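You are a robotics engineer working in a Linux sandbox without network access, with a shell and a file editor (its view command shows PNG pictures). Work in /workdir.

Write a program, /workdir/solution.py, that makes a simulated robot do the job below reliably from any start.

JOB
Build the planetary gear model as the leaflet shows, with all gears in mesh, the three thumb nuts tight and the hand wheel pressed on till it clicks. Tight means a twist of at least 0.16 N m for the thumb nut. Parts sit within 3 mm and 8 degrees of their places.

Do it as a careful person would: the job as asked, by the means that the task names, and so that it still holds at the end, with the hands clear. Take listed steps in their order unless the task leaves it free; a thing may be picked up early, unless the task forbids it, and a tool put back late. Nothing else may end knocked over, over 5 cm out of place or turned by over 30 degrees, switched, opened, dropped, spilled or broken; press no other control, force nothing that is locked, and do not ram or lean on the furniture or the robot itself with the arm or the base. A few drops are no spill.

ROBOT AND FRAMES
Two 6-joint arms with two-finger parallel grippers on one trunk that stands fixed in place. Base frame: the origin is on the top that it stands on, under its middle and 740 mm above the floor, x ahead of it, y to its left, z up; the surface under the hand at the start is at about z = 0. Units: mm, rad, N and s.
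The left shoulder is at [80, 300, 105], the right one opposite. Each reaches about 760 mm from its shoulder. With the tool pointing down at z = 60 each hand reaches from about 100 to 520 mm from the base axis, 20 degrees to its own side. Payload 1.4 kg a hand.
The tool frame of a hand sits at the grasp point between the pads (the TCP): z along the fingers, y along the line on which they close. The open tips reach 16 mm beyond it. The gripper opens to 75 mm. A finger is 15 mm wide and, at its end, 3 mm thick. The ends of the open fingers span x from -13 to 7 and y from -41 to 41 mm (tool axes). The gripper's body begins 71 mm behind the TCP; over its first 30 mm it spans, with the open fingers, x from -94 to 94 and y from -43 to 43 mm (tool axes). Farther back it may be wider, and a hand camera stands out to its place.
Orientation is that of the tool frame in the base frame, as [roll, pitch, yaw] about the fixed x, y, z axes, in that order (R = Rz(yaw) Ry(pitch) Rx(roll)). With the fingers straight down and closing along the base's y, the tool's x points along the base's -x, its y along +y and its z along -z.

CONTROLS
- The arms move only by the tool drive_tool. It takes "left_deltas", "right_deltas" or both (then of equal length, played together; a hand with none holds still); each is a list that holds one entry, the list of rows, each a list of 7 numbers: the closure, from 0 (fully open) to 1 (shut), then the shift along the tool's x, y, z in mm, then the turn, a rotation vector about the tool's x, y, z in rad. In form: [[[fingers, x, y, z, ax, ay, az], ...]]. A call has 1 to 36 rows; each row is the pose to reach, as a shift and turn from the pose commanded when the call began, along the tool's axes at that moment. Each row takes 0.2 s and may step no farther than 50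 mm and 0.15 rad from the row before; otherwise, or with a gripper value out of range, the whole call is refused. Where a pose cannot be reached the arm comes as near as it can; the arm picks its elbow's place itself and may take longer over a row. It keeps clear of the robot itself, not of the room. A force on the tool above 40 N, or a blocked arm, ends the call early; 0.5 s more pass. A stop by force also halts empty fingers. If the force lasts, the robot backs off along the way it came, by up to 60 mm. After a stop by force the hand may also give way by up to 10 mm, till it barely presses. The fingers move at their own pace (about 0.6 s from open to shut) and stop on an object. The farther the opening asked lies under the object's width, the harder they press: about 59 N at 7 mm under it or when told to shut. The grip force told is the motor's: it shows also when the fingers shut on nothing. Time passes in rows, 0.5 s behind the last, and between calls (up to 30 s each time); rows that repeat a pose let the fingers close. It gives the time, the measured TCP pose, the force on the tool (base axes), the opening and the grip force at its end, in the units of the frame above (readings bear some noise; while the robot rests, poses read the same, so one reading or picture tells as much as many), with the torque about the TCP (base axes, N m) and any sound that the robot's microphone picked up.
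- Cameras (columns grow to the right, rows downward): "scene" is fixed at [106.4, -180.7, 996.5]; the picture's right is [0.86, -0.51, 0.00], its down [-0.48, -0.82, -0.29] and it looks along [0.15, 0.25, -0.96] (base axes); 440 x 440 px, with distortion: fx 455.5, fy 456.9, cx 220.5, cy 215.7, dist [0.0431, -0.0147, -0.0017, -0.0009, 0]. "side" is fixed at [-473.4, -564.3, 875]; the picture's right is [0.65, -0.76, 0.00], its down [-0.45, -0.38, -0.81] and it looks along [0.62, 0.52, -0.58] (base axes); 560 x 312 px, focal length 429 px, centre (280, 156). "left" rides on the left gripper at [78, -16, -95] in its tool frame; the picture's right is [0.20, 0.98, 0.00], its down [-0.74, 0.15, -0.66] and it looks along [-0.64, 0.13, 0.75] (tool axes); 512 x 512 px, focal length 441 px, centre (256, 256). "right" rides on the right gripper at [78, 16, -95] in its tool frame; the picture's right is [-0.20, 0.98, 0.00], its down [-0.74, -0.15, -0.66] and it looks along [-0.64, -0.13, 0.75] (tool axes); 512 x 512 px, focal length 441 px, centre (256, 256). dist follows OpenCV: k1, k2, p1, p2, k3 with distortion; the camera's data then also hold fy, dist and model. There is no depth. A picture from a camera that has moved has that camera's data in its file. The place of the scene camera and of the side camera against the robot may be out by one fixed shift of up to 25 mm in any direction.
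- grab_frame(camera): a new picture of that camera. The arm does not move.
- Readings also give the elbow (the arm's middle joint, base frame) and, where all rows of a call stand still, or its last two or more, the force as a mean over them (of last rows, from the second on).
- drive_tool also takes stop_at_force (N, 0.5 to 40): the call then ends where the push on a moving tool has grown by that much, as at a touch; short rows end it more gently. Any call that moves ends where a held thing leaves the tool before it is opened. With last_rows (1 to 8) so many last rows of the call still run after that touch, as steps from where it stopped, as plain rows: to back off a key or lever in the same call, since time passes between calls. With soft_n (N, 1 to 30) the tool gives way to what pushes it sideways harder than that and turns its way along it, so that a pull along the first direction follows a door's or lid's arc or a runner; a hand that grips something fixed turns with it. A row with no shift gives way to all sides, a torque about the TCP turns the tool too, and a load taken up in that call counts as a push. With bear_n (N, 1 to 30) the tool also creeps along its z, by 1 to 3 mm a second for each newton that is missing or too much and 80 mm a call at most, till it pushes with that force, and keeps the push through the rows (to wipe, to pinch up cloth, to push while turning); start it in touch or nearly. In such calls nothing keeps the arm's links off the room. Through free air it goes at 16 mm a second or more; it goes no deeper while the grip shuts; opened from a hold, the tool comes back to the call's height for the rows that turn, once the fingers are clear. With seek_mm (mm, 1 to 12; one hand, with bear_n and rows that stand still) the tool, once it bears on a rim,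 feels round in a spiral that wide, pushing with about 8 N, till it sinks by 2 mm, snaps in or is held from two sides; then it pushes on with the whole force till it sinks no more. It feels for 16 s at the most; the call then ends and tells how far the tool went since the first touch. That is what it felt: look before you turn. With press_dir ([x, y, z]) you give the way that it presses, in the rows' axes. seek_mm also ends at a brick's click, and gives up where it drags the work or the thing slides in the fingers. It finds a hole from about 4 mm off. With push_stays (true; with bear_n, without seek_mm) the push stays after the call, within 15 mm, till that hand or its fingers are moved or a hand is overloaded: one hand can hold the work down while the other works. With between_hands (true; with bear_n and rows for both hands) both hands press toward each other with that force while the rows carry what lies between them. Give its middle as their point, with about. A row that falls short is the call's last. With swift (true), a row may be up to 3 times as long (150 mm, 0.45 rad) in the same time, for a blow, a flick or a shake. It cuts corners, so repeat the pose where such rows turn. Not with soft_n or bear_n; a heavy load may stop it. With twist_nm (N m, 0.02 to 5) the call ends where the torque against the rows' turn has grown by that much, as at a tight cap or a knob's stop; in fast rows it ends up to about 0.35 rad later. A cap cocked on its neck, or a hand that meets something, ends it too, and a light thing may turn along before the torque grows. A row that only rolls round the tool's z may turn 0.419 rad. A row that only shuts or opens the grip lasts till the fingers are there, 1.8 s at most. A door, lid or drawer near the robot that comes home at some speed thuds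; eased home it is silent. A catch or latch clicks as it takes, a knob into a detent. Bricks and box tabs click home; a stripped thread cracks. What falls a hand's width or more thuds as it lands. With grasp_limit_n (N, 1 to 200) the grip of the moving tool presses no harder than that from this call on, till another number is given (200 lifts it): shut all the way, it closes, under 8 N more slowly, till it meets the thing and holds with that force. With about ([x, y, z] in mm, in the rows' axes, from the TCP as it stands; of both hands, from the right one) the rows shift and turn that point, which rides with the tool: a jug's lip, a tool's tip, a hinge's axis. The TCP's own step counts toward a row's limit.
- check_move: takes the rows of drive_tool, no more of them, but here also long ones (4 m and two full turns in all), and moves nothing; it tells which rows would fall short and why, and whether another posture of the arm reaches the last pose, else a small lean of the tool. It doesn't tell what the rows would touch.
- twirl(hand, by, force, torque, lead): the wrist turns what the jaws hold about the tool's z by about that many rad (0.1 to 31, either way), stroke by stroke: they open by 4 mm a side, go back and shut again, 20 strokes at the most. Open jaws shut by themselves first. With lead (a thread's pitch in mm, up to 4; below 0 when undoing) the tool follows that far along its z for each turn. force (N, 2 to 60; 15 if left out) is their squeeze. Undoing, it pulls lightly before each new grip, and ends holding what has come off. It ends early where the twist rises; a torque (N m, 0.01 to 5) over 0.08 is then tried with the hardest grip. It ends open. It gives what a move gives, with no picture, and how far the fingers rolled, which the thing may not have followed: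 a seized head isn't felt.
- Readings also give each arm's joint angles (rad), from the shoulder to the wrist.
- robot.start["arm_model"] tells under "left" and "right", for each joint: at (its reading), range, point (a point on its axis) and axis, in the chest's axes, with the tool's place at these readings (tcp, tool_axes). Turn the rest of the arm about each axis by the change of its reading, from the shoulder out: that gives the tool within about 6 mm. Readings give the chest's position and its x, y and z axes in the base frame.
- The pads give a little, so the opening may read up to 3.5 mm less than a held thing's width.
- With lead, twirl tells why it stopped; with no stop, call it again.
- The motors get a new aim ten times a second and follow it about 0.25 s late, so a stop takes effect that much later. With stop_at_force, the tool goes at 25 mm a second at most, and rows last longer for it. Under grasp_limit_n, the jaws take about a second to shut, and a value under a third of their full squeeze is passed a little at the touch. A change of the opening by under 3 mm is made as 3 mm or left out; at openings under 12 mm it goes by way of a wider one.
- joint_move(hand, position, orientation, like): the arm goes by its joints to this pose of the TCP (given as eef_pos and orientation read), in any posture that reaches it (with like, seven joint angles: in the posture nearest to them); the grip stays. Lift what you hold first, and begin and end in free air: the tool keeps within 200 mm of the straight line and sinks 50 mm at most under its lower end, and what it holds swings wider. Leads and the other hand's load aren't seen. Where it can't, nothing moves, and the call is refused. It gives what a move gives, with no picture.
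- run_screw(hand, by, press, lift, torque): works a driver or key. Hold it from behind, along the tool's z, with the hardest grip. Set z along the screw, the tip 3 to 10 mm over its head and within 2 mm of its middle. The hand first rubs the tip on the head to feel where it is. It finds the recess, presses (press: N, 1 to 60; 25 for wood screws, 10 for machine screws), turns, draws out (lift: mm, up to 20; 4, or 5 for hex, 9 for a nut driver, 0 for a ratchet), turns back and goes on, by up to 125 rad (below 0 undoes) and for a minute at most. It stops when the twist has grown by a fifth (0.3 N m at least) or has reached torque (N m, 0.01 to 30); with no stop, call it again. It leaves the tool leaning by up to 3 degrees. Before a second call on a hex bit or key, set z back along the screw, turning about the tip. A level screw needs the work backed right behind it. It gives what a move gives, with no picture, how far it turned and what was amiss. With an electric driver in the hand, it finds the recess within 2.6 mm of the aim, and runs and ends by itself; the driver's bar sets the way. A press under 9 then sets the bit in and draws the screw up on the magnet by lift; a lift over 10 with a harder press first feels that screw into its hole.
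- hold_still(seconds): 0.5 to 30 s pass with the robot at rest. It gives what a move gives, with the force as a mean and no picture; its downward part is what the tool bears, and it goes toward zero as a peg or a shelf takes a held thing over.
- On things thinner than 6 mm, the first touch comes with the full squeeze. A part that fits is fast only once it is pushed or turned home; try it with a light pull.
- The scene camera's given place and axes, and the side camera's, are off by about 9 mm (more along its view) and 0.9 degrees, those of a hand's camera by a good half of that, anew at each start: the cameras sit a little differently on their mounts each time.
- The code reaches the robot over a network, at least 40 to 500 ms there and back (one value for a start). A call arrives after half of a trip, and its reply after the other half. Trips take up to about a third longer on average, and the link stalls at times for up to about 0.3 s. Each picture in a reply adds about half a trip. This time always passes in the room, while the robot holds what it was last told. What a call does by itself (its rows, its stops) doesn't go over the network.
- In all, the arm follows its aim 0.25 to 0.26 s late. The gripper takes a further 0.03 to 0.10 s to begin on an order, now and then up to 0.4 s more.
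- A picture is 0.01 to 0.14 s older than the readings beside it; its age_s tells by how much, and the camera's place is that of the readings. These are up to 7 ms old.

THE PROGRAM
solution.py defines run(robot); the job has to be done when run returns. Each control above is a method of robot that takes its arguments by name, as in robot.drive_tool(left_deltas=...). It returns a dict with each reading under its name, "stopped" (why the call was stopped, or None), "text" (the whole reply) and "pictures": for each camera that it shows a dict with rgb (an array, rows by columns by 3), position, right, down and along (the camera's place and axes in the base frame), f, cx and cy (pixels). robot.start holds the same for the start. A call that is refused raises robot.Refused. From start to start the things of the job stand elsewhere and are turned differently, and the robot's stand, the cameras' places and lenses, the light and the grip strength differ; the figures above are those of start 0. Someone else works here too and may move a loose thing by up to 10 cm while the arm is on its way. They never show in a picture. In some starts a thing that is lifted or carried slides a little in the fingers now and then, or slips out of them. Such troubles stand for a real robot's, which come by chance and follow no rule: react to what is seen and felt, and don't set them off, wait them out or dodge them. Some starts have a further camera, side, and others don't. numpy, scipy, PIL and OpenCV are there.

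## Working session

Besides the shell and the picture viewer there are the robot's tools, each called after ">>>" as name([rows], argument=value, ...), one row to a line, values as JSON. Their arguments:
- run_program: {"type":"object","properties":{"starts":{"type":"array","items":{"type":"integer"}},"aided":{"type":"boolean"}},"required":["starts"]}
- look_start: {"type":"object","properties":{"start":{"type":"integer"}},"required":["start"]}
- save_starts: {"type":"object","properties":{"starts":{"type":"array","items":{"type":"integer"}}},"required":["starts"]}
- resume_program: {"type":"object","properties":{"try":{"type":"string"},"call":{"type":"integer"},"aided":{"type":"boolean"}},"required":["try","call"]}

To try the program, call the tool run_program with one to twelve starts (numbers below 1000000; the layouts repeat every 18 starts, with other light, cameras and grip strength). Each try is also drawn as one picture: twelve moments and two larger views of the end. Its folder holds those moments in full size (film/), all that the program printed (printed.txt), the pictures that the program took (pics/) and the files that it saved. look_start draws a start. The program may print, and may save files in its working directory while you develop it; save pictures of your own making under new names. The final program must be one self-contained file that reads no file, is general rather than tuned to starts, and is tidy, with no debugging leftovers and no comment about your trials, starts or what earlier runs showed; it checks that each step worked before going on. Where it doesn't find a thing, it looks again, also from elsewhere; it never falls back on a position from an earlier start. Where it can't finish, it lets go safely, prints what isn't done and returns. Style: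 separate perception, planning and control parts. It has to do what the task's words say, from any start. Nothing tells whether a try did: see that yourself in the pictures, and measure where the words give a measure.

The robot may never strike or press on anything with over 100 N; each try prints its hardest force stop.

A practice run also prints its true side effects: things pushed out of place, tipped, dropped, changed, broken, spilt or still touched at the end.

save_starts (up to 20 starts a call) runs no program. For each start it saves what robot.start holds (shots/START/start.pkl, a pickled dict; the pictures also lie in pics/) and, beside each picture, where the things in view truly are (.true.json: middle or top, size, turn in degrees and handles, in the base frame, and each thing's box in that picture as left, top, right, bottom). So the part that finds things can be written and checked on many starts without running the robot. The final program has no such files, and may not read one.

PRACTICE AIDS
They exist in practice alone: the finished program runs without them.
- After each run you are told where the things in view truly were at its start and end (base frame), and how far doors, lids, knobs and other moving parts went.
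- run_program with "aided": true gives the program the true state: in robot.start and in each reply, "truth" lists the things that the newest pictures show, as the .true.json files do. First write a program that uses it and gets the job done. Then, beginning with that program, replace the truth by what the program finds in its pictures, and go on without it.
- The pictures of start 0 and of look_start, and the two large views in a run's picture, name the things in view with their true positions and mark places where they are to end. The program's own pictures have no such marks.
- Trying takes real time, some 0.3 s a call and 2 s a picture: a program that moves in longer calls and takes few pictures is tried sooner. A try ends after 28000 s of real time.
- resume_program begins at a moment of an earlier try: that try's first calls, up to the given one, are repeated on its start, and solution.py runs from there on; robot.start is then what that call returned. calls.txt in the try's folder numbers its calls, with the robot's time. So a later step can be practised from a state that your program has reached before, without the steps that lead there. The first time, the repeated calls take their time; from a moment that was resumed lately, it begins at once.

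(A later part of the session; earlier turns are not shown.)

```bash
cd /workdir; cut -c1-210 runs/048_start134/log.txt | grep -v '\] look' | head -120; echo; cut -c1-210 runs/049_start126/log.txt | grep -v '\] look' | head -120
```

```text
[574] resumed /workdir/runs/045_start134/state_574.gz
[574] ##### recover ring gear None t=0 cpu=1 real=6 mem=116
[576]   move [ 0.5 -1.1 -0.1] F [-1.1  2.6 -1.1] (-0.25 -0.62 65.15 | -0.4 -0.3 -39.2)
[579] set_down [159.7  193.02  25.23] 5.996636749647939
[581]  held 0.71 seen 0.38 (0.00 0.00 0.00 | 0.0 0.0 0.0) part in base (-137.66 267.59 27.58 | 3.3 -0.0 20.3)
[582]   move [ 4.4 -1.1  7.8] F [ 7.  -4.3  5. ] (-132.43 265.48 15.78 | -13.8 -21.9 20.2)
[583] !! drive_tool None ['left hand out of reach, approached as far as the arm can']
[583] TEXT drive_tool ["left hand out of reach, approached as far as the arm can: row 3 (row 3: the arm would meet the robot's body; short by 6.0 mm and 0.017 rad)"] ['stopped', 'text', 'time', 'left hand out o
[583]   move [ 4.3 -0.4 12.3] F [ 6.1 -4.6  5.6] (-132.37 266.09 12.81 | -13.9 -22.0 20.1)
[584]   grip 22.2  F[1.1 0.2 0.5] T[ 0.02 -0.05  0.01] w22.2
[585]   move [-0.3  0.3 -1.8] F [ 0.4 -1.6 -1. ]
[587]   grip 75.0  F[-1.1 -0.4  0.1] T[ 0.01 -0.02  0.01] w75.0
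[587] search (array([165.32, 192.47,  37.89]),) ['ring gear']
[589] confirm ring ge(167,186,0.1 t0|0.23/1)
[593]   -> ring ge(167,187,0.3 t0|0.52/4)
[594]   grip 75.0  F[ 0.7 -0.5  0.1] T[ 0.01  0.   -0.03] w74.5
[599]  mounted sun gear 0.94 seen 0.93 (0.48 0.26 -0.11 | 0.0 -0.1 -0.8) z 7.89 yaw -2.2
[599]  mounted planet gear 0.81 seen 0.63 (-0.05 0.07 0.01 | -0.0 -0.0 1.2) z 8.01 yaw -9.4
[599]  mounted planet gear 0.25 seen 0.65 (-1.20 1.24 0.14 | -0.1 -0.1 -8.8) z 8.14 yaw 8.0
[599]  mounted planet gear 0.80 seen 0.83 (-0.19 -0.22 -0.03 | -0.0 0.0 -0.9) z 7.97 yaw 14.2
[601]  mounted sun gear 0.95 seen 0.87 (0.36 0.16 -0.11 | 0.0 0.1 -0.0) z 7.89 yaw -2.2
[601]  mounted planet gear 0.83 seen 0.83 (-0.14 -0.01 0.06 | -0.0 0.0 -0.0) z 8.06 yaw -9.4
[601]  mounted planet gear 0.24 seen 0.74 (-1.48 1.38 0.40 | -0.1 -0.1 1.8) z 8.40 yaw -11.5
[601]  mounted planet gear 0.80 seen 0.82 (-0.15 -0.25 0.06 | 0.0 -0.1 -0.0) z 8.06 yaw 14.2
[603]  mounted sun gear 0.79 seen 0.91 (0.40 0.12 -0.03 | -0.1 0.1 0.2) z 7.97 yaw -2.0
[603]  mounted planet gear 0.74 seen 0.66 (0.26 0.09 -0.02 | -0.0 0.1 0.2) z 7.98 yaw -9.3
[603]  mounted planet gear 0.33 seen 0.85 (-0.40 2.06 -0.09 | -0.1 -0.1 1.9) z 7.91 yaw -11.3
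[603]  mounted planet gear 0.81 seen 0.83 (-0.22 -0.23 -0.12 | -0.1 0.0 0.1) z 7.88 yaw 14.3
[603] search (None,) []
[603] ##### recovered bridge(422,111,19.8 t0|6.00/24) hand wh(424,-382,5.8 t0|2.59/10) ring ge(167,187,0.3 t0|0.52/4) sleeve(401,-201,6.0 t0|3.50/17) sleeve(400,-260,6.0 t0|3.72/18) sleeve(400,-320,6.0 t0|2.99/
[603] ===== planet gear on post 2 placed z 11.00 t=925 cpu=6 real=55 mem=209
[604]   grip 22.0  F[-0.5  0.  -0.6] T[0. 0. 0.] w21.8
[607]   move [ 0.1 -0.6  0.9] F [-0.3  0.1 -0.3]
[608]   press 7 3.2s F[2.1 0.6 6.8] T[-0.01 -0.02  0.  ] w21.8 (-17.99 30.48 8.02 | 0.1 -0.1 -13.1)
[609]   grip 29.8  F[ 0.4 -1.1  0.6] T[ 0.01  0.   -0.01] w29.8
[610]   move [ 0.6  1.2 -3. ] F [-1.  -1.4 -0.5]
[611]  ONPIN planet gear z 7.64 (seat 8) 0.73 seen 0.84
[611]  mounted sun gear 0.74 seen 0.94 (0.33 0.19 0.03 | -0.0 -0.1 0.1) z 8.03 yaw -1.9
[611]  mounted planet gear 0.80 seen 0.56 (0.23 0.04 -0.06 | 0.1 0.0 -0.2) z 7.94 yaw -9.4
[611]  mounted planet gear 0.71 seen 0.83 (-0.25 -0.17 -0.17 | -0.1 -0.0 0.0) z 7.83 yaw 14.3
[611] ===== planet gear on post 2 placed z 7.64 t=939 cpu=7 real=95 mem=209
[611] ===== ring gear  t=939 cpu=7 real=95 mem=209
[611] take right ring ge(167,187,0.3 t0|0.52/4) cost 1.7  tilt 0.00
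[612]   grip 75.0  F[ 0.5 -0.7 -0.1] T[ 0.01  0.02 -0.02] w75.0
[615]   move [0.1 0.6 1. ] F [-0.1  3.3  0.3]
[617]   grip 24.5  F[ 0.2 -1.4 -0.4] T[ 0.05 -0.02  0.  ] w25.0
[618]   move [-0.2  0.5  1.7] F [0.5 0.6 0.5]
[619]   move [-0.3 -0.9  0.3] F [ 0.6 -0.2  0.4]
[620]   grip 0.0  F[0.6 0.6 3.8] T[-0.04  0.11  0.05] w14.0
[621]   move [ 0.1 -0.3 -5. ] F [-0.4  0.2 -1.9] (-132.80 258.75 9.50 | -0.4 0.1 -1.1)
[623]  held 0.65 seen 0.40 (0.00 0.00 0.00 | 0.0 0.0 0.0) part in base (-0.68 4.21 66.23 | -0.0 0.3 -65.4)
[623]  mounted sun gear 0.94 seen 0.65 (0.03 0.29 -0.21 | 0.2 -0.0 -0.5) z 7.79 yaw -2.4
[623]  mounted planet gear 0.79 seen 0.69 (0.16 0.05 -0.07 | -0.0 0.1 -0.4) z 7.93 yaw -9.8
[623]  mounted planet gear 0.75 seen 0.24 (-0.71 -0.41 0.05 | 0.0 -0.1 -0.4) z 8.05 yaw 14.0
[623]  mounted planet gear 0.79 seen 0.70 (-0.28 0.21 -0.03 | -0.2 -0.0 -0.3) z 7.97 yaw 14.3
[624]   move [-0.6  1.4  1.2] F [0.6 0.  0.5] (-0.37 1.43 30.22 | 0.3 0.3 -59.9)
[625]   move [-0.5  0.5 -0.8] F [0.4 0.1 0.1] (-0.37 0.31 22.02 | -0.0 0.2 -59.9)
[626]   move [-0.3 -0.   1. ] F [-0.1 -0.4 -1.7] (-0.41 0.33 23.93 | 0.2 -0.1 -59.6)
[627]   move [ 0.5  0.1 -0.6] F [-0.1  0.3  0. ] (0.40 0.09 22.78 | -0.1 -0.2 -59.6)
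[628]   move [ 0.7 -1.2  0.6] F [0.2 1.2 0.3] (0.56 -1.48 23.32 | -0.3 -0.0 -59.8)
[629]  held 0.65 seen 0.40 (0.11 -0.07 0.10 | 0.1 -0.1 -0.1) part in base (0.03 -1.57 24.31 | -0.2 -0.2 -59.6)
[629]  mounted sun gear 1.01 seen 0.82 (0.39 0.39 -0.17 | 0.2 0.1 0.2) z 7.83 yaw -2.2
[629]  mounted planet gear 0.80 seen 0.44 (-0.11 -0.18 -0.07 | 0.1 0.0 0.1) z 7.93 yaw -9.7
[629]  mounted planet gear 0.83 seen 0.37 (-0.06 -0.26 -0.02 | 0.0 0.0 0.2) z 7.98 yaw 14.1
[629]  mounted planet gear 0.74 seen 0.49 (-0.12 -0.09 -0.04 | 0.1 -0.1 -0.0) z 7.96 yaw 14.2
[630]   move [ 0.3  0.2 -0.1] F [ 0.5  0.1 -0.5] (0.29 -0.24 23.27 | 0.0 0.0 -59.5)
[631]   move [ 0.7 -0.6  0.5] F [0.2 0.5 0. ] (0.65 -0.80 23.57 | 0.0 0.0 -59.7)
[632]   move [-0.8  0.8 -0.4] F [ 1.1 -0.4 -0.5] (-0.53 0.90 22.80 | 0.0 -0.0 -59.4)
[633]  held 0.65 seen 0.40 (0.13 -0.10 0.09 | 0.1 -0.1 -0.2) part in base (0.07 0.23 22.76 | -0.0 -0.1 -59.6)
[633]  mounted sun gear 1.01 seen 0.82 (0.34 0.37 -0.13 | 0.2 0.1 0.1) z 7.87 yaw -2.1
[633]  mounted planet gear 0.81 seen 0.41 (-0.01 -0.19 -0.03 | 0.0 0.0 -0.1) z 7.97 yaw -9.8
[633]  mounted planet gear 0.82 seen 0.37 (-0.11 -0.22 -0.02 | 0.0 0.0 0.1) z 7.98 yaw 14.3
[633]  mounted planet gear 0.75 seen 0.50 (-0.20 -0.05 -0.02 | 0.1 -0.2 0.1) z 7.98 yaw 14.4
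[634]   press 4 6.4s F[-1.  -2.1  0.7] T[0.12 0.   0.01] w14.0 (-0.49 0.45 -0.14 | 0.0 -0.0 -59.6)
[635]   grip 22.0  F[ 0.3 -0.6  0.4] T[-0.03  0.    0.03] w22.0
[636]   move [-0.  -0.  -2.4] F [ 0.3 -0.3 -0.6]
[637]  ONPIN ring gear z 0.25 (seat 0) 0.77 seen 0.68
[637]  mounted sun gear 1.01 seen 0.88 (0.24 0.17 -0.03 | 0.1 0.1 -0.2) z 7.97 yaw -2.3
[637]  mounted planet gear 0.83 seen 0.60 (-0.14 0.13 0.08 | -0.1 -0.1 -0.9) z 8.08 yaw -10.7
[637]  mounted planet gear 0.80 seen 0.79 (-0.30 -0.29 0.15 | 0.0 0.0 0.2) z 8.15 yaw 14.5
[637]  mounted planet gear 0.81 seen 0.59 (-0.47 -0.02 0.09 | 0.2 -0.1 0.8) z 8.09 yaw -14.8
[637] ===== ring gear placed z 0.25 t=980 cpu=10 real=164 mem=233
[639]  mounted sun gear 0.93 seen 0.77 (0.42 0.33 -0.11 | 0.0 -0.1 -0.2) z 7.89 yaw -2.5
[639]  mounted planet gear 0.81 seen 0.28 (-0.35 0.17 -0.06 | -0.1 -0.1 -0.5) z 7.94 yaw -11.1
[639]  mounted planet gear 0.83 seen 0.78 (-0.27 -0.27 0.05 | 0.0 0.0 -0.2) z 8.05 yaw 14.3
[639]  mounted planet gear 0.83 seen 0.76 (-0.45 -0.04 0.10 | 0.1 -0.1 -0.0) z 8.10 yaw -14.8
[641]  mounted sun gear 0.96 seen 0.70 (0.33 0.12 -0.07 | 0.1 0.0 0.2) z 7.93 yaw -2.2
[641]  mounted planet gear 0.85 seen 0.48 (-0.24 0.15 0.01 | -0.1 -0.1 0.4) z 8.01 yaw -10.8
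[641]  mounted planet gear 0.82 seen 0.77 (-0.20 -0.26 0.06 | 0.0 0.0 0.2) z 8.06 yaw 14.5
[641]  mounted planet gear 0.84 seen 0.28 (-0.54 -0.16 0.05 | 0.1 -0.1 0.2) z 8.05 yaw -14.7
[641] END t=986 cpu=10 real=169 mem=233

[277] resumed /workdir/runs/045_start126/state_277.gz
[277] ===== bearing on post 1 placed z 46.13 t=0 cpu=0 real=0 mem=100
[278]   grip 12.5  F[ 1.1 -1.  -0.6] T[ 0.   -0.01  0.01] w12.6
[281]   move [0.1 0.7 0.5] F [ 0.2 -0.1  0.9]
[282]   move [-0.1 -0.1  0.6] F [ 0.6 -0.7  0.7]
[283]   press 30 5.3s F[ 1.3  5.9 30.1] T[0.15 0.16 0.  ] w13.7 (34.63 -1.26 39.12 | -1.4 -0.1 45.1)
[284]   press 3 1.6s F[-0.9  0.4  4.1] T[-0.01  0.02  0.01] w13.7 (37.79 -1.31 46.16 | -0.7 -0.5 45.1)
[285]   press 30 4.7s F[ 2.5  5.  31.1] T[ 0.19  0.15 -0.05] w13.7 (34.35 -0.82 38.74 | -1.1 -0.2 45.2)
[286]   press 3 1.6s F[-0.8  1.3  2.8] T[ 0.06 -0.02 -0.03] w13.7 (37.55 -1.57 46.16 | -0.7 -0.5 45.1)
[287]   grip 21.7  F[-1.5  1.  -0.8] T[ 0.   -0.01  0.03] w21.6
[288]   move [ 0.9 -0.2 -1.4] F [-1.7 -0.3 -1.2]
[289]  ONPIN bearing None 0.19 seen 0.83
[289] ===== bearing on post 1 placed z 46.16 t=492 cpu=1 real=33 mem=163
[290]   grip 12.5  F[ 1.1 -0.4  0. ] T[ 0.   -0.02  0.  ] w12.6
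[293]   move [ 0.1 -0.1  1.6] F [-0.1 -0.1  1.2]
[294]   move [-0.5  0.3 -0.2] F [ 1.4 -0.5  0.7]
[295]   press 30 5.2s F[ 3.  -1.7 25.1] T[ 0.01  0.11 -0.01] w12.6 (36.79 -0.29 4.64 | -0.7 -0.4 44.9)
[296]   press 3 1.6s F[-1.1  0.4  3.5] T[-0.04  0.04  0.03] w12.6 (38.73 -1.66 7.77 | -0.8 -0.5 44.9)
[297]   grip 20.6  F[ 2.5 -1.1  7.5] T[-0.05  0.03  0.02] w20.7
[298]   move [-1.2  1.4 -4.4] F [-0.2  0.   0.2]
[299]  ONPIN bearing z 8.17 (seat 8) 0.62 seen 0.84
[299] ===== bearing on post 1 placed z 8.17 t=511 cpu=2 real=65 mem=167
[299] ===== bearing on post 2  t=511 cpu=2 real=66 mem=167
[299] take left bearing(341,-60,14.0 t0|3.27/15) cost 2.1  tilt 0.00
[300]   grip 75.0  F[ 1.4 -1.6  0.8] T[0.   0.   0.01] w75.0
[303]   move [ 0.3 -0.5  1.4] F [ 0.6 -0.5  0.3]
[305]   grip 32.0  F[ 0.  -0.6 -0.3] T[-0.01  0.02  0.  ] w32.5
[306]   move [0.2 0.2 0.1] F [ 1.  -1.7 -0.1]
[307]   move [ 0.2 -0.5  1.6] F [ 0.6 -0.2  0.7]
[308]   move [-0.3 -0.8 -1.2] F [0.  0.1 0.3]
[309]   grip 0.0  F[ 0.5 -0.5  1.6] T[ 0.    0.05 -0.03] w20.7
[310]   move [ 0.  -0.2 -0.5] F [-1.4  1.4 -0.9] (-18.54 -212.92 28.34 | -0.1 0.1 -8.4)
[312]  held 0.46 seen 0.70 (-1.00 -0.73 0.23 | 0.7 -1.3 -0.0) part in base (-17.93 30.55 65.29 | 1.8 -0.5 134.7)
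[313]   move [-0.1  0.3  0.5] F [0.9 0.2 0.4] (-18.12 31.43 60.50 | 0.2 0.2 135.1)
[314]   move [ 0.4 -0.1  1. ] F [-0.1  0.3  0. ] (-17.64 30.99 54.98 | -0.1 0.2 135.0)
[315]  held 0.48 seen 0.70 (-1.09 -0.81 0.09 | 0.7 -1.3 -0.0) part in base (-17.47 32.15 55.05 | -0.1 -0.0 135.2)
[316]   move [ 1.  -0.5 -0.3] F [-1.4  0.7 -0.6] (-16.86 30.83 54.06 | -0.3 0.1 135.1)
[317]   move [0.2 0.2 0.8] F [0.4 0.4 0.7] (-17.41 31.27 54.78 | -0.1 0.0 135.1)
[318]  held 0.49 seen 0.70 (-1.10 -0.84 0.06 | 0.7 -1.3 0.0) part in base (-17.58 31.64 54.75 | -0.1 -0.0 135.2)
[319]   press 7 1.6s F[ 2.9 -0.3  8.9] T[-0.04  0.03 -0.01] w20.7 (-18.38 31.18 47.38 | -0.2 0.3 135.2)
[320]   press 7 1.6s F[ 2.1 -0.4  8.1] T[ 0.01  0.   -0.02] w20.7 (-18.38 31.18 47.38 | -0.2 0.3 135.2)
[321]   press 30 4.8s F[ 2.6  0.6 28.1] T[0.06 0.02 0.04] w20.7 (-20.60 32.55 3.66 | -0.1 0.4 135.2)
[322]   press 3 1.6s F[-1.2  0.9  3. ] T[-0.03  0.04 -0.04] w20.7 (-17.82 30.94 8.04 | -0.7 0.4 135.2)
[323]   grip 28.7  F[-1.4  1.5 -0.8] T[-0.02  0.   -0.02] w28.8
[324]   move [ 0.7 -0.7 -1.5] F [ 0.4 -0.6 -0.9]
[325]  ONPIN bearing z 7.83 (seat 8) 0.68 seen 0.84
[325] ===== bearing on post 2 placed z 7.83 t=556 cpu=5 real=144 mem=224
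[325] ===== bearing on post 3  t=556 cpu=5 real=144 mem=224
[325] take right bearing(342,-120,14.0 t0|5.17/21) cost 3.0  tilt 0.40
[327]   grip 75.0  F[-1.2 -0.4 -0.5] T[-0.05  0.   -0.02] w75.0
[330]   move [ 0.1 -0.5 -1. ] F [-0.6  0.7  1. ]
[332]   grip 32.0  F[-0.5 -0.7  0.3] T[-0.02 -0.02  0.04] w32.5
[333]   move [-0.2 -0.8  1.1] F [ 0.   0.5 -0.1]
[334]   move [ 0.3  0.1 -0.5] F [-0.1  0.1  0.7]
[335]   grip 0.0  F[-0.9 -1.1 -0.1] T[0.01 0.01 0.  ] w20.4
[336]   move [ 0.2  0.4 -2.8] F [-0.4  0.4 -0.9] (-25.53 -270.85 25.56 | 0.1 0.0 -8.2)
[338]  held 0.69 seen 0.69 (0.19 -0.23 0.19 | -0.3 -0.1 0.0) part in base (-18.41 -32.46 68.77 | -0.3 -0.5 29.7)
[339]   move [ 0.4 -0.   0.7] F [0.2 0.  0. ] (-17.60 -31.26 60.71 | -0.1 -0.2 29.9)
[340]   move [-0.2 -0.3 -0. ] F [-0.6  0.9  0. ] (-18.34 -31.40 53.96 | 0.0 0.3 30.1)
[341]  held 0.70 seen 0.68 (0.07 -0.22 0.28 | -0.2 -0.2 -0.0) part in base (-18.67 -31.82 52.88 | 0.2 0.2 30.1)
[342]   move [-0.4  0.4  1. ] F [0.3 0.7 0.3] (-18.54 -30.86 54.62 | 0.2 0.2 30.0)
[343]  held 0.71 seen 0.69 (0.26 -0.20 0.17 | -0.2 -0.2 -0.0) part in base (-18.09 -31.30 54.87 | 0.2 0.1 30.1)
[344]   press 7 1.6s F[0.2 0.  7.2] T[-0.01 -0.01 -0.02] w20.4 (-17.72 -30.95 46.82 | 0.4 -0.1 30.0)
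[345]   press 7 1.6s F[0.5 0.4 7.5] T[ 0.   -0.02 -0.01] w20.4 (-17.72 -30.95 46.62 | 0.4 -0.1 30.0)
[346]   press 30 4.8s F[-4.5 -6.9 28.1] T[0.04 0.01 0.  ] w20.4 (-19.39 -32.15 -2.89 | 0.4 -0.5 30.3)
[347]   press 3 1.6s F[-1.4 -3.6  4.2] T[ 0.08 -0.01 -0.02] w20.4 (-18.00 -30.21 6.72 | 0.3 -0.4 30.3)
[348]   grip 28.4  F[-0.9 -1.7 -0.1] T[-0.01 -0.01  0.02] w28.6
[349]   move [ 0.3  0.2 -0.9] F [-1.3 -2.3 -1.4]
[350]  ONPIN bearing z 8.01 (seat 8) 0.80 seen 0.84
[350] ===== bearing on post 3 placed z 8.01 t=595 cpu=7 real=217 mem=226
[350] END t=595 cpu=7 real=217 mem=226
```

```bash
cd /workdir && awk -F'[][]' '$2>=262 && $2<=300' runs/045_start126/log.txt | grep -v '\] look' | cut -c1-200; grep -h "press 30\|press 3 " runs/045_*/log.txt | grep "w2[01]" | head -100 | cut -c1-140
```

```text
[262]   grip 0.0  F[-0.3 -1.   0.4] T[0.   0.01 0.  ] w20.7
[263]   move [-0.1 -0.  -2.2] F [ 2.3 -1.3 -0.2] (-9.73 -153.03 26.98 | 0.0 -0.1 -8.1)
[265]  held 0.50 seen 0.72 (0.26 -0.10 -1.30 | 0.5 0.0 0.0) part in base (34.81 1.54 65.04 | 1.1 0.4 44.7)
[266]   move [ 0.6 -0.1  0.2] F [ 1.6 -0.6 -0.6] (36.62 -0.24 60.18 | -0.3 -0.1 45.0)
[267]   move [ 0.6 -0.5  0.6] F [-0.2 -0.8  0.6] (36.57 -0.69 54.57 | -0.3 -0.1 45.3)
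[268]   move [-0.6  0.5 -0.1] F [ 0.9 -0.6  1. ] (35.50 0.42 54.06 | 0.3 0.2 45.2)
[269]   move [-0.2  0.2 -0.1] F [ 1.5 -0.7  0.7] (35.66 0.39 53.94 | 0.0 0.1 45.0)
[270]  held 0.47 seen 0.72 (0.25 -0.06 -1.25 | 0.5 0.0 -0.0) part in base (35.53 0.34 54.07 | 0.1 -0.0 45.1)
[271]   press 30 5.3s F[ 0.6  0.  28.2] T[-0.1  -0.03  0.  ] w20.7 (33.16 2.47 37.78 | -0.3 -0.4 45.0)
[272]   press 3 1.6s F[0.  0.1 4.3] T[ 0.02 -0.01 -0.04] w20.7 (35.07 0.96 44.80 | -0.1 -0.2 45.0)
[273]   press 30 4.6s F[ 2.6 -1.4 30.8] T[-0.04  0.01  0.  ] w20.7 (32.63 2.92 37.70 | -0.2 -0.3 44.9)
[274]   press 3 1.6s F[-1.8  0.3  3.1] T[-0.01 -0.03  0.03] w20.7 (35.21 1.39 44.40 | -0.1 -0.3 45.0)
[275]   grip 28.7  F[-1.4  0.9 -0.2] T[ 0.02 -0.01 -0.03] w28.6
[276]   move [ 1.4 -0.5 -1.6] F [-0.6  1.1 -0.3]
[277]  ONPIN bearing z 46.13 (seat 8) 0.42 seen 1.00
[277] ===== bearing on post 1 placed z 46.13 t=466 cpu=86 real=712 mem=485
[280]   move [ 0.1 -0.3  2.2] F [-0.7  0.8 -0.3]
[281]   move [-0.2 -0.   0. ] F [-0.3  0.7  0.6]
[282]   move [-0.5 -0.  -0.7] F [ 1.8 -0.6  0.2]
[283]   grip 0.0  F[-1.2  0.8 -0.7] T[-0.02 -0.01 -0.02] w21.6
[284]   press 30 4.7s F[-0.9 -4.  29.8] T[0.04 0.05 0.03] w20.7 (34.88 2.56 35.55 | 0.3 -1.0 44.8)
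[285]   press 3 1.6s F[-1.6  0.   3.5] T[ 0.01 -0.03  0.02] w20.7 (36.65 0.51 42.26 | 0.3 -0.8 44.8)
[286]   press 30 4.4s F[-0.2 -3.1 29.6] T[0.   0.05 0.06] w20.7 (34.71 2.52 35.35 | 0.2 -1.0 44.8)
[287]   press 3 1.6s F[0.  0.2 4.7] T[0.04 0.01 0.01] w20.7 (36.59 0.70 42.18 | 0.4 -0.8 44.9)
[288]   grip 28.7  F[-0.5  0.1  0.9] T[ 0.   -0.02  0.03] w28.6
[289]   move [ 0.8 -0.5 -2.9] F [ 1.2  0.5 -1. ]
[290]  ONPIN bearing z 46.27 (seat 8) 0.41 seen 1.00
[290] ===== bearing on post 1 placed z 46.27 t=491 cpu=87 real=755 mem=485
[293]   move [-0.3 -0.5 -1.8] F [ 1.7 -0.1  1.6]
[294]   move [ 0.1 -0.6  2. ] F [-0.5 -0.2  0.8]
[295]   move [-0.1  0.4 -0.8] F [-0.6  1.4  0.1]
[296]   grip 0.0  F[-1.6  1.3  0.5] T[-0.02 -0.01 -0.01] w20.7
[297]   press 30 4.7s F[-0.9 -4.1 29.3] T[0.   0.04 0.04] w20.7 (34.38 2.35 38.38 | -0.1 -0.7 44.9)
[298]   press 3 1.6s F[-1.1 -1.5  3.6] T[ 0.03 -0.03  0.02] w20.7 (36.28 0.26 45.41 | -0.1 -0.3 45.0)
[299]   grip 28.7  F[-0.3 -1.   1.1] T[-0.03  0.01  0.04] w28.6
[300]   move [ 0.8 -0.5 -3.4] F [ 0.9 -0.4 -0.2]
[271]   press 30 5.3s F[ 0.6  0.  28.2] T[-0.1  -0.03  0.  ] w20.7 (33.16 2.47 37.78 | -0.3 -0.4 45.0)
[272]   press 3 1.6s F[0.  0.1 4.3] T[ 0.02 -0.01 -0.04] w20.7 (35.07 0.96 44.80 | -0.1 -0.2 45.0)
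[273]   press 30 4.6s F[ 2.6 -1.4 30.8] T[-0.04  0.01  0.  ] w20.7 (32.63 2.92 37.70 | -0.2 -0.3 44.9)
[274]   press 3 1.6s F[-1.8  0.3  3.1] T[-0.01 -0.03  0.03] w20.7 (35.21 1.39 44.40 | -0.1 -0.3 45.0)
[284]   press 30 4.7s F[-0.9 -4.  29.8] T[0.04 0.05 0.03] w20.7 (34.88 2.56 35.55 | 0.3 -1.0 44.8)
[285]   press 3 1.6s F[-1.6  0.   3.5] T[ 0.01 -0.03  0.02] w20.7 (36.65 0.51 42.26 | 0.3 -0.8 44.8)
[286]   press 30 4.4s F[-0.2 -3.1 29.6] T[0.   0.05 0.06] w20.7 (34.71 2.52 35.35 | 0.2 -1.0 44.8)
[287]   press 3 1.6s F[0.  0.2 4.7] T[0.04 0.01 0.01] w20.7 (36.59 0.70 42.18 | 0.4 -0.8 44.9)
[297]   press 30 4.7s F[-0.9 -4.1 29.3] T[0.   0.04 0.04] w20.7 (34.38 2.35 38.38 | -0.1 -0.7 44.9)
[298]   press 3 1.6s F[-1.1 -1.5  3.6] T[ 0.03 -0.03  0.02] w20.7 (36.28 0.26 45.41 | -0.1 -0.3 45.0)
[308]   press 30 4.7s F[-0.9 -4.3 28.9] T[-0.03  0.03  0.02] w20.7 (34.28 2.31 38.85 | -0.1 -0.6 45.0)
[309]   press 3 1.6s F[-2.3 -0.4  3.2] T[-0.01 -0.03  0.  ] w20.7 (36.27 0.57 45.64 | -0.1 -0.6 45.0)
[329]   press 30 4.7s F[-0.3 -3.8 29.9] T[-0.05  0.04  0.02] w20.7 (34.93 2.50 38.77 | -0.3 -1.2 44.9)
[330]   press 3 1.6s F[-2.1  1.2  5.2] T[ 0.   -0.05 -0.05] w20.7 (36.52 0.73 45.39 | -0.2 -0.9 45.0)
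[340]   press 30 4.6s F[-0.4 -3.4 28.9] T[-0.04  0.06  0.05] w20.7 (34.74 2.64 37.64 | 0.2 -0.5 44.9)
[341]   press 3 1.6s F[-1.9  0.1  3.3] T[ 0.01 -0.02 -0.01] w20.7 (36.53 0.75 44.64 | 0.3 -0.4 44.9)
[350]   press 30 4.7s F[ 0.  -3.6 31.9] T[0.02 0.1  0.02] w20.7 (34.53 2.14 37.09 | -0.2 -0.1 45.2)
[351]   press 3 1.6s F[-1.8 -0.2  2.8] T[ 0.01  0.   -0.02] w20.7 (36.36 0.31 44.21 | -0.2 0.1 45.2)
[370]   press 30 4.7s F[ 0.4 -5.  31. ] T[0.05 0.07 0.03] w20.7 (34.85 2.84 37.54 | -0.1 -1.0 45.3)
[371]   press 3 1.6s F[-0.6 -0.9  5.3] T[0.05 0.01 0.  ] w20.7 (36.57 1.42 44.48 | 0.1 -0.8 45.4)
[380]   press 30 4.7s F[-0.5 -3.5 31.3] T[0.1  0.09 0.06] w20.7 (34.45 2.63 37.66 | 0.2 -0.7 45.3)
[381]   press 3 1.6s F[-0.8 -1.4  5.5] T[ 0.01 -0.01  0.01] w20.7 (36.47 0.35 44.68 | 0.1 -0.3 45.3)
[391]   press 30 4.7s F[-0.8 -3.9 29.2] T[0.07 0.06 0.07] w20.7 (34.97 2.46 37.26 | -0.0 -0.7 45.0)
[392]   press 3 1.6s F[-2.1  0.4  3.7] T[ 0.06 -0.03  0.02] w20.7 (36.49 0.56 44.11 | 0.0 -0.3 45.0)
[412]   press 30 4.8s F[ 0.3 -3.7 29.1] T[0.03 0.05 0.03] w20.7 (34.96 2.99 38.02 | 0.1 -1.0 45.1)
[413]   press 3 1.6s F[-1.5  0.4  3. ] T[ 0.01 -0.01 -0.02] w20.7 (37.10 1.10 44.38 | 0.3 -0.8 45.1)
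[423]   press 30 4.7s F[ 0.  -4.4 18.9] T[ 0.05  0.04 -0.01] w20.7 (36.03 0.73 26.86 | 0.2 -0.8 44.6)
[424]   press 3 1.6s F[-2.3 -0.2  4. ] T[-0.01 -0.02 -0.02] w20.7 (36.44 0.42 27.91 | 0.3 -0.7 44.6)
[425]   press 30 3.4s F[ 1.  -3.7 29. ] T[-0.01  0.08  0.02] w20.7 (34.44 2.38 0.73 | 0.9 -0.6 44.5)
[426]   press 3 1.6s F[-1.9 -0.4  4. ] T[0.   0.01 0.02] w20.7 (36.46 0.08 6.17 | 0.4 -0.5 44.5)
[446]   press 30 5.3s F[ 2.9 -0.1 27.8] T[ 0.06  0.08 -0.01] w20.7 (-20.65 32.23 2.77 | 0.1 0.4 135.1)
[447]   press 3 1.6s F[-0.6  0.1  2.7] T[-0.01  0.   -0.02] w20.7 (-17.93 30.65 6.74 | -0.6 0.4 135.1)
[469]   press 30 5.3s F[-4.4 -8.1 29.5] T[0.09 0.03 0.01] w20.4 (-18.93 -31.86 -2.46 | 0.3 -0.7 29.9)
[470]   press 3 1.6s F[-1.8 -3.7  4.2] T[ 0.05 -0.04  0.01] w20.4 (-17.93 -30.44 6.61 | 0.2 -0.4 30.0)
[306]   press 30 5.3s F[-2.  -2.9 27.3] T[-0.06 -0.01 -0.02] w20.5 (34.70 -1.15 -0.25 | 0.4 -0.2 0.1)
[307]   press 3 1.6s F[-1.8 -2.6  3.7] T[0.02 0.02 0.  ] w20.5 (36.41 1.05 6.70 | 0.4 -0.2 0.1)
[329]   press 30 5.3s F[-1.6 -3.  27.9] T[ 0.01 -0.02  0.05] w20.5 (-19.74 29.32 -2.46 | 0.2 -0.3 45.2)
[330]   press 3 1.6s F[-1.2 -1.8  4.3] T[-0.01 -0.02  0.05] w20.5 (-17.58 32.31 6.29 | 0.3 -0.4 45.2)
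[351]   press 30 5.4s F[-3.1  2.7 30.2] T[-0.01  0.09 -0.01] w20.7 (-19.08 -33.98 -1.54 | -0.9 -0.4 105.2)
[352]   press 3 1.6s F[-1.2 -0.4  1.7] T[-0.02 -0.01  0.02] w20.7 (-17.65 -30.99 6.80 | -0.2 -0.6 105.0)
[236]   press 30 5.2s F[-1.7 -2.7 27.5] T[0.02 0.05 0.  ] w20.5 (34.55 -1.57 -0.79 | 0.5 -0.3 -0.2)
[237]   press 3 1.6s F[-2.  -3.   2.6] T[ 0.04  0.04 -0.01] w20.5 (36.45 0.37 6.44 | 0.5 -0.1 -0.2)
[255]   press 30 5.3s F[-1.5 -2.9 27.6] T[-0.07  0.   -0.04] w20.8 (-19.53 28.90 -1.12 | 0.3 -0.6 45.1)
[256]   press 3 1.6s F[-1.  -3.   4.3] T[-0.02  0.02 -0.01] w20.8 (-17.65 31.15 6.41 | 0.3 -0.5 45.1)
[278]   press 30 5.2s F[ 3.3 -2.9 28.2] T[-0.16 -0.08 -0.03] w20.8 (-21.97 -31.85 -0.63 | 0.7 1.1 -30.3)
[279]   press 3 1.6s F[-1.4 -1.4  4.5] T[ 0.01 -0.01  0.01] w20.8 (-18.54 -31.03 6.52 | 0.6 0.4 -30.3)
[247]   press 30 5.4s F[-2.7 -1.  28.6] T[0.01 0.02 0.  ] w20.5 (34.47 -1.73 -0.92 | 0.2 0.0 -0.2)
[248]   press 3 1.6s F[-1.7 -1.5  5. ] T[ 0.03 -0.05  0.04] w20.5 (36.60 0.18 6.66 | 0.2 0.1 -0.2)
[274]   press 30 5.4s F[-1.2 -1.2 27.4] T[-0.02 -0.05  0.  ] w20.8 (-20.05 29.31 -1.12 | 0.3 -0.5 44.9)
[275]   press 3 1.6s F[-2.5 -2.   2.5] T[-0.01 -0.02  0.01] w20.8 (-18.23 31.53 6.65 | 0.3 -0.5 45.0)
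[301]   press 30 5.2s F[-3.1  3.  27.8] T[ 0.01  0.09 -0.03] w20.8 (-18.71 -33.62 -0.39 | -0.6 -0.1 105.0)
[302]   press 3 1.6s F[-1.8 -1.   4.2] T[ 0.   -0.05  0.02] w20.8 (-17.46 -31.22 3.96 | -0.3 0.1 104.9)
[236]   press 30 5.2s F[-2.1 -2.8 28.1] T[ 0.03 -0.02  0.04] w20.6 (34.31 -2.51 -2.17 | -0.1 -0.1 15.0)
[237]   press 3 1.6s F[-2.  -1.7  4.7] T[-0.01 -0.04 -0.02] w20.6 (36.27 -0.09 6.90 | -0.1 -0.1 15.0)
[258]   press 30 5.3s F[-2.5 -4.2 27. ] T[ 0.04 -0.04  0.02] w20.8 (-19.03 28.97 -0.98 | 0.2 -0.3 29.9)
[259]   press 3 1.6s F[-1.8 -2.1  5.4] T[ 0.04 -0.06  0.03] w20.8 (-17.56 30.93 6.29 | 0.2 -0.2 29.9)
[278]   press 30 5.4s F[-5.5  2.4 29.7] T[0.05 0.06 0.  ] w20.8 (-19.17 -34.25 -1.45 | -0.8 0.8 135.2)
[279]   press 3 1.6s F[-1.3  0.4  3.6] T[-0.03 -0.04 -0.02] w20.8 (-18.26 -31.12 6.34 | -0.1 0.2 135.2)
[531]   press 30 5.3s F[ 2.2 -0.6 24.4] T[0.01 0.01 0.01] w20.7 (34.71 0.65 4.75 | -0.1 -0.1 75.3)
[532]   press 3 1.6s F[0.5 0.1 5.4] T[-0.03  0.03 -0.05] w20.7 (36.29 -0.49 6.91 | -0.2 -0.1 75.3)
[554]   press 30 5.4s F[ 1.8 -0.7 24.9] T[ 0.03 -0.01 -0.02] w20.5 (-19.48 31.83 3.98 | -0.3 0.1 120.2)
[555]   press 3 1.6s F[-0.7  0.1  2.9] T[-0.02  0.    0.  ] w20.5 (-17.91 30.71 6.62 | -0.6 0.2 120.1)
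[577]   press 30 5.2s F[-0.9 -4.1 28.3] T[-0.09  0.01 -0.02] w20.7 (-19.54 -33.46 -2.41 | 0.5 -0.6 45.2)
[578]   press 3 1.6s F[-0.9 -3.1  3.7] T[ 0.01 -0.02 -0.03] w20.7 (-18.15 -30.29 7.12 | 0.6 -0.7 45.2)
[317]   press 30 5.3s F[-2.5  2.7 28.2] T[0.04 0.14 0.  ] w20.8 (34.51 -3.95 -1.25 | -1.2 0.3 104.8)
[318]   press 3 1.6s F[-1.9 -0.7  4.5] T[-0.04  0.04 -0.02] w20.8 (36.82 -1.00 6.58 | -0.7 0.1 104.8)
[339]   press 30 5.2s F[ 2.6 -1.  29. ] T[-0.07 -0.01 -0.01] w20.8 (-21.30 30.22 0.13 | 0.6 0.1 -0.3)
[340]   press 3 1.6s F[ 0.3 -1.5  4.7] T[0.04 0.03 0.01] w20.8 (-18.62 32.15 6.12 | 0.8 -0.1 -0.2)
[361]   press 30 5.4s F[ 3.6  0.8 28. ] T[-0.02  0.02 -0.02] w20.8 (-20.48 -32.07 2.82 | 0.3 -0.1 15.4)
[362]   press 3 1.6s F[-0.1 -0.6  3.2] T[ 0.02  0.07 -0.03] w20.8 (-18.15 -30.71 6.98 | 0.4 -0.4 15.5)
[259]   press 30 5.3s F[ 1.9 -1.1 29. ] T[ 0.    0.06 -0.03] w20.9 (33.69 1.47 1.59 | 0.4 -0.2 45.2)
[260]   press 3 1.6s F[-1.9  0.7  3.5] T[ 0.   -0.02  0.02] w20.9 (36.20 0.21 6.66 | 0.1 -0.4 45.3)
[286]   press 30 5.3s F[ 1.7 -0.2 26.9] T[0.1  0.   0.01] w20.5 (-20.97 32.83 4.15 | 0.7 0.2 120.1)
[287]   press 3 1.6s F[-0.8  0.3  3.5] T[ 0.03 -0.02 -0.03] w20.5 (-18.85 30.97 7.52 | 0.4 0.0 120.0)
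[310]   press 30 5.2s F[-2.3 -5.9 22.9] T[ 0.05 -0.05 -0.02] w20.9 (-18.19 -30.80 3.33 | 0.6 -0.9 30.0)
[311]   press 3 1.6s F[-2.1 -4.2  4.6] T[ 0.05 -0.02 -0.01] w20.9 (-17.69 -30.22 6.38 | 0.3 -0.6 30.0)
[279]   press 30 5.4s F[ 2.  -1.6 29. ] T[-0.02  0.   -0.02] w20.7 (33.31 0.23 2.21 | 0.1 0.2 60.0)
[280]   press 3 1.6s F[-1.7  0.6  3.7] T[-0.02 -0.02  0.01] w20.7 (36.36 -0.73 6.66 | -0.2 -0.1 60.0)
[302]   press 30 5.2s F[ 2.4  0.9 28. ] T[ 0.05  0.   -0.05] w20.7 (-20.88 31.29 2.89 | 0.1 0.4 105.2)
[303]   press 3 1.6s F[0.1 0.3 3.4] T[-0.06  0.06  0.  ] w20.7 (-17.91 30.72 6.99 | -0.5 -0.0 105.2)
[327]   press 30 5.3s F[ 3.3 -0.4 26.6] T[ 0.04  0.   -0.03] w20.7 (-20.14 -30.82 4.47 | 0.8 -0.0 150.1)
[328]   press 3 1.6s F[-0.9  0.3  2.6] T[-0.04 -0.01  0.  ] w20.7 (-17.83 -31.62 6.93 | 0.2 0.1 150.2)
[240]   press 30 5.2s F[-2.6  3.  26.4] T[0.01 0.05 0.02] w20.8 (34.79 -2.20 0.85 | -0.6 -0.4 105.2)
[241]   press 3 1.6s F[-0.9 -0.3  5. ] T[-0.02 -0.03  0.02] w20.8 (36.44 0.04 5.99 | -0.3 -0.6 105.2)
[267]   press 30 5.3s F[ 3.6 -1.1 28.7] T[-0.04 -0.07  0.01] w20.8 (-20.34 29.34 1.11 | 0.1 0.3 15.1)
[268]   press 3 1.6s F[-0.2 -2.   4.6] T[ 0.04 -0.05 -0.04] w20.8 (-18.39 31.22 6.52 | 0.1 0.1 15.1)
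[290]   press 30 5.3s F[ 1.7  0.3 27.6] T[0.01 0.   0.  ] w20.8 (-20.20 -32.83 3.77 | 0.5 0.0 30.1)
[291]   press 3 1.6s F[-1.  -0.1  2.8] T[ 0.05 -0.01  0.01] w20.8 (-18.02 -31.24 6.99 | 0.5 -0.4 30.0)
```

```bash
cd /workdir && cat off.py | head -60; cat dev.py | head -120
```

```text
"""offline: views from a run's pictures"""
from dev import *
import dev,json
class Refused(Exception): pass
class FR: start={}; Refused=Refused
dev.R=Rec(FR())
def load(run,n): return undump(f'/workdir/runs/{run}/state_{n}.gz')
def frames(run,side=None):
    out=[]
    for f in glob.glob(f'/workdir/runs/{run}/pics/*.png'):
        n,s=os.path.basename(f)[:-4].split('_')
        if s in ('left','right') and side in (None,s): out.append((int(n),s,f))
    return sorted(out)
def view(job,f,opening=75):
    side=f[:-4].split('_')[-1]; h=job.hands[side=='right']
    fr={k:np.array(v) if isinstance(v,list) else v for k,v in json.load(open(f[:-3]+'json')).items()}; fr['rgb']=cv2.imread(f)[:,:,::-1].copy()
    p=Picture(fr,h.arm.balance); p.mask_gripper(h.arm.mount,opening)
    return View(h.arm,h.linkage.angles(p.reported@inverse(nominal_mount(side))),np.zeros(6),p)
def draw(v,items,s=2,box=None):
    pic=v.picture; im=cv2.resize((255*(pic.rgb[:,:,::-1]/255.)**.7).astype(np.uint8),None,fx=s,fy=s,interpolation=cv2.INTER_CUBIC)
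    for shape,T,col in items:
        for p in pic.project(apply(T,pic.visible(shape,T,spacing=5)[0][:,:3])): cv2.circle(im,tuple((((p+.5)*s-.5)*16).astype(int)),12,col,-1,cv2.LINE_AA,4)
    if box is not None:
        c=(pic.project(box[0])*s).astype(int); r=box[1]*s; im=np.pad(im,((r,r),(r,r),(0,0)))[max(c[1],0):c[1]+2*r,max(c[0],0):c[0]+2*r]
    return im[::-1,::-1].copy()
def by_call(run):
    calls=[int(l.split()[0]) for l in open(f'/workdir/runs/{run}/calls.txt') if 'grab_frame' in l]
    fs=[f for n,s,f in frames(run) if n>0]
    return dict(zip(calls[::-1],fs[::-1])) if len(calls)>=len(fs) else (len(calls),len(fs))
def closeup(v,items,point,r=40,s=5):
    im=cv2.resize((255*(v.picture.rgb[:,:,::-1]/255.)**.75).astype(np.uint8),None,fx=s,fy=s,interpolation=cv2.INTER_CUBIC)
    for shape,T in items:
        for p in v.picture.project(apply(T,v.picture.visible(shape,T)[0][:,:3])): cv2.circle(im,tuple(((p+.5)*s).astype(int)),1,(0,255,0),-1)
    c=np.clip((v.picture.project(point)*s).astype(int),0,511*s); r*=s
    return np.pad(im,((r,r),(r,r),(0,0)))[c[1]:c[1]+2*r,c[0]:c[0]+2*r][::-1,::-1].copy()
"""dev wrapper: logging, overlays, checkpoints"""
import sys,os,pickle,time,glob,gzip,traceback
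sys.path.insert(0,'/workdir')
import core
from core import *
np.set_printoptions(precision=2,suppress=True,linewidth=220)
SH={s.name:s for s in LOOKS}
class Rec:
    def __init__(s,robot,n=0): s.robot,s.n,s.start,s.Refused,s.t=robot,n,robot.start,robot.Refused,0; s.truth=None; s.seen=set()
    def __getattr__(s,name):
        f=getattr(s.robot,name)
        def g(**k):
            s.n+=1; r=f(**k); s.t=r.get('time',s.t); s.truth=r.get('truth') or s.truth
            if r.get('stopped') or any('out of reach' in x for x in r): log('!!',name,r.get('stopped'),[x for x in r if 'out of reach' in x])
            if name!='check_move':
                odd=[l for l in r['text'].split('\n') if l.strip() and not l.startswith(('time','left_','right_','chest','left joints','right joints','taken'))]
                new=[l for l in odd if l[:14] not in s.seen or any(w in l.lower() for w in ('sound','heard','click','thud','crack'))]
                s.seen|={l[:14] for l in odd}
                if new: log('TEXT',name,new,[x for x in r if not x.startswith(('left_','right_','chest'))])
            return r
        return g
R=None
def log(*a): print('[%d]'%(R.n if R else 0),*a,flush=True)
class P(pickle.Pickler):
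    def persistent_id(s,o):
        if isinstance(o,Rec): return 'robot'
        if isinstance(o,Shape) and o.name in SH: return o.name
class U(pickle.Unpickler):
    def persistent_load(s,i): return R if i=='robot' else SH[i]
    def find_class(s,m,n): return R.Refused if n=='Refused' else super().find_class(m,n)
def dump(o,f):
    with gzip.open(f,'wb',1) as g: P(g).dump(o)
def undump(f):
    with gzip.open(f,'rb') as g: return U(g).load()
def overlay(view,items,tag):
    pic=view.picture; s=2
    im=cv2.resize((255*(pic.rgb[:,:,::-1]/255.)**.7).astype(np.uint8),None,fx=s,fy=s,interpolation=cv2.INTER_CUBIC)
    for k,(shape,T,col) in enumerate(items):
        E=pic.visible(shape,T,[(a,b) for j,(a,b,_) in enumerate(items) if j!=k])[0]
        for p in pic.project(apply(T,E[:,:3])): cv2.circle(im,tuple((((p+.5)*s-.5)*16).astype(int)),12,col,-1,cv2.LINE_AA,4)
    os.makedirs('ov',exist_ok=True); cv2.imwrite('ov/%04d_%s.jpg'%(R.n,tag),im[::-1,::-1])
def wrapm(cls,name,before=None,after=None):
    f=getattr(cls,name)
    def g(*a,**k):
        if before: before(*a,**k)
        r=f(*a,**k)
        if after: after(r,*a,**k)
        return r
    setattr(cls,name,g)
def tw(T): x=to_twist(T); return '(%.2f %.2f %.2f | %.1f %.1f %.1f)'%(*x[:3],*np.degrees(x[3:]))
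def where(t): return '%s(%.0f,%.0f,%.1f t%.0f|%.2f/%d)'%(t.shape.name[:7],*t.position,np.degrees(tilt_of(t.pose)),trust(t),len(t.scores))
def state(h): return 'F%s T%s w%.1f'%(h.force,h.torque,h.opening)
def begin(robot):
    global R
    R=Rec(robot); job=None
    if 'arm_model' not in robot.start or robot.start['time']>0:
        f=[l for l in open('/workdir/resume.txt').read().split() if '_start'+os.getcwd().split('start')[-1].split('/')[0]+'/' in l][-1]; R.n=int(f.split('_')[-1].split('.')[0]); job=undump(f)
        log('resumed',f)
    return job or Job(R)
```

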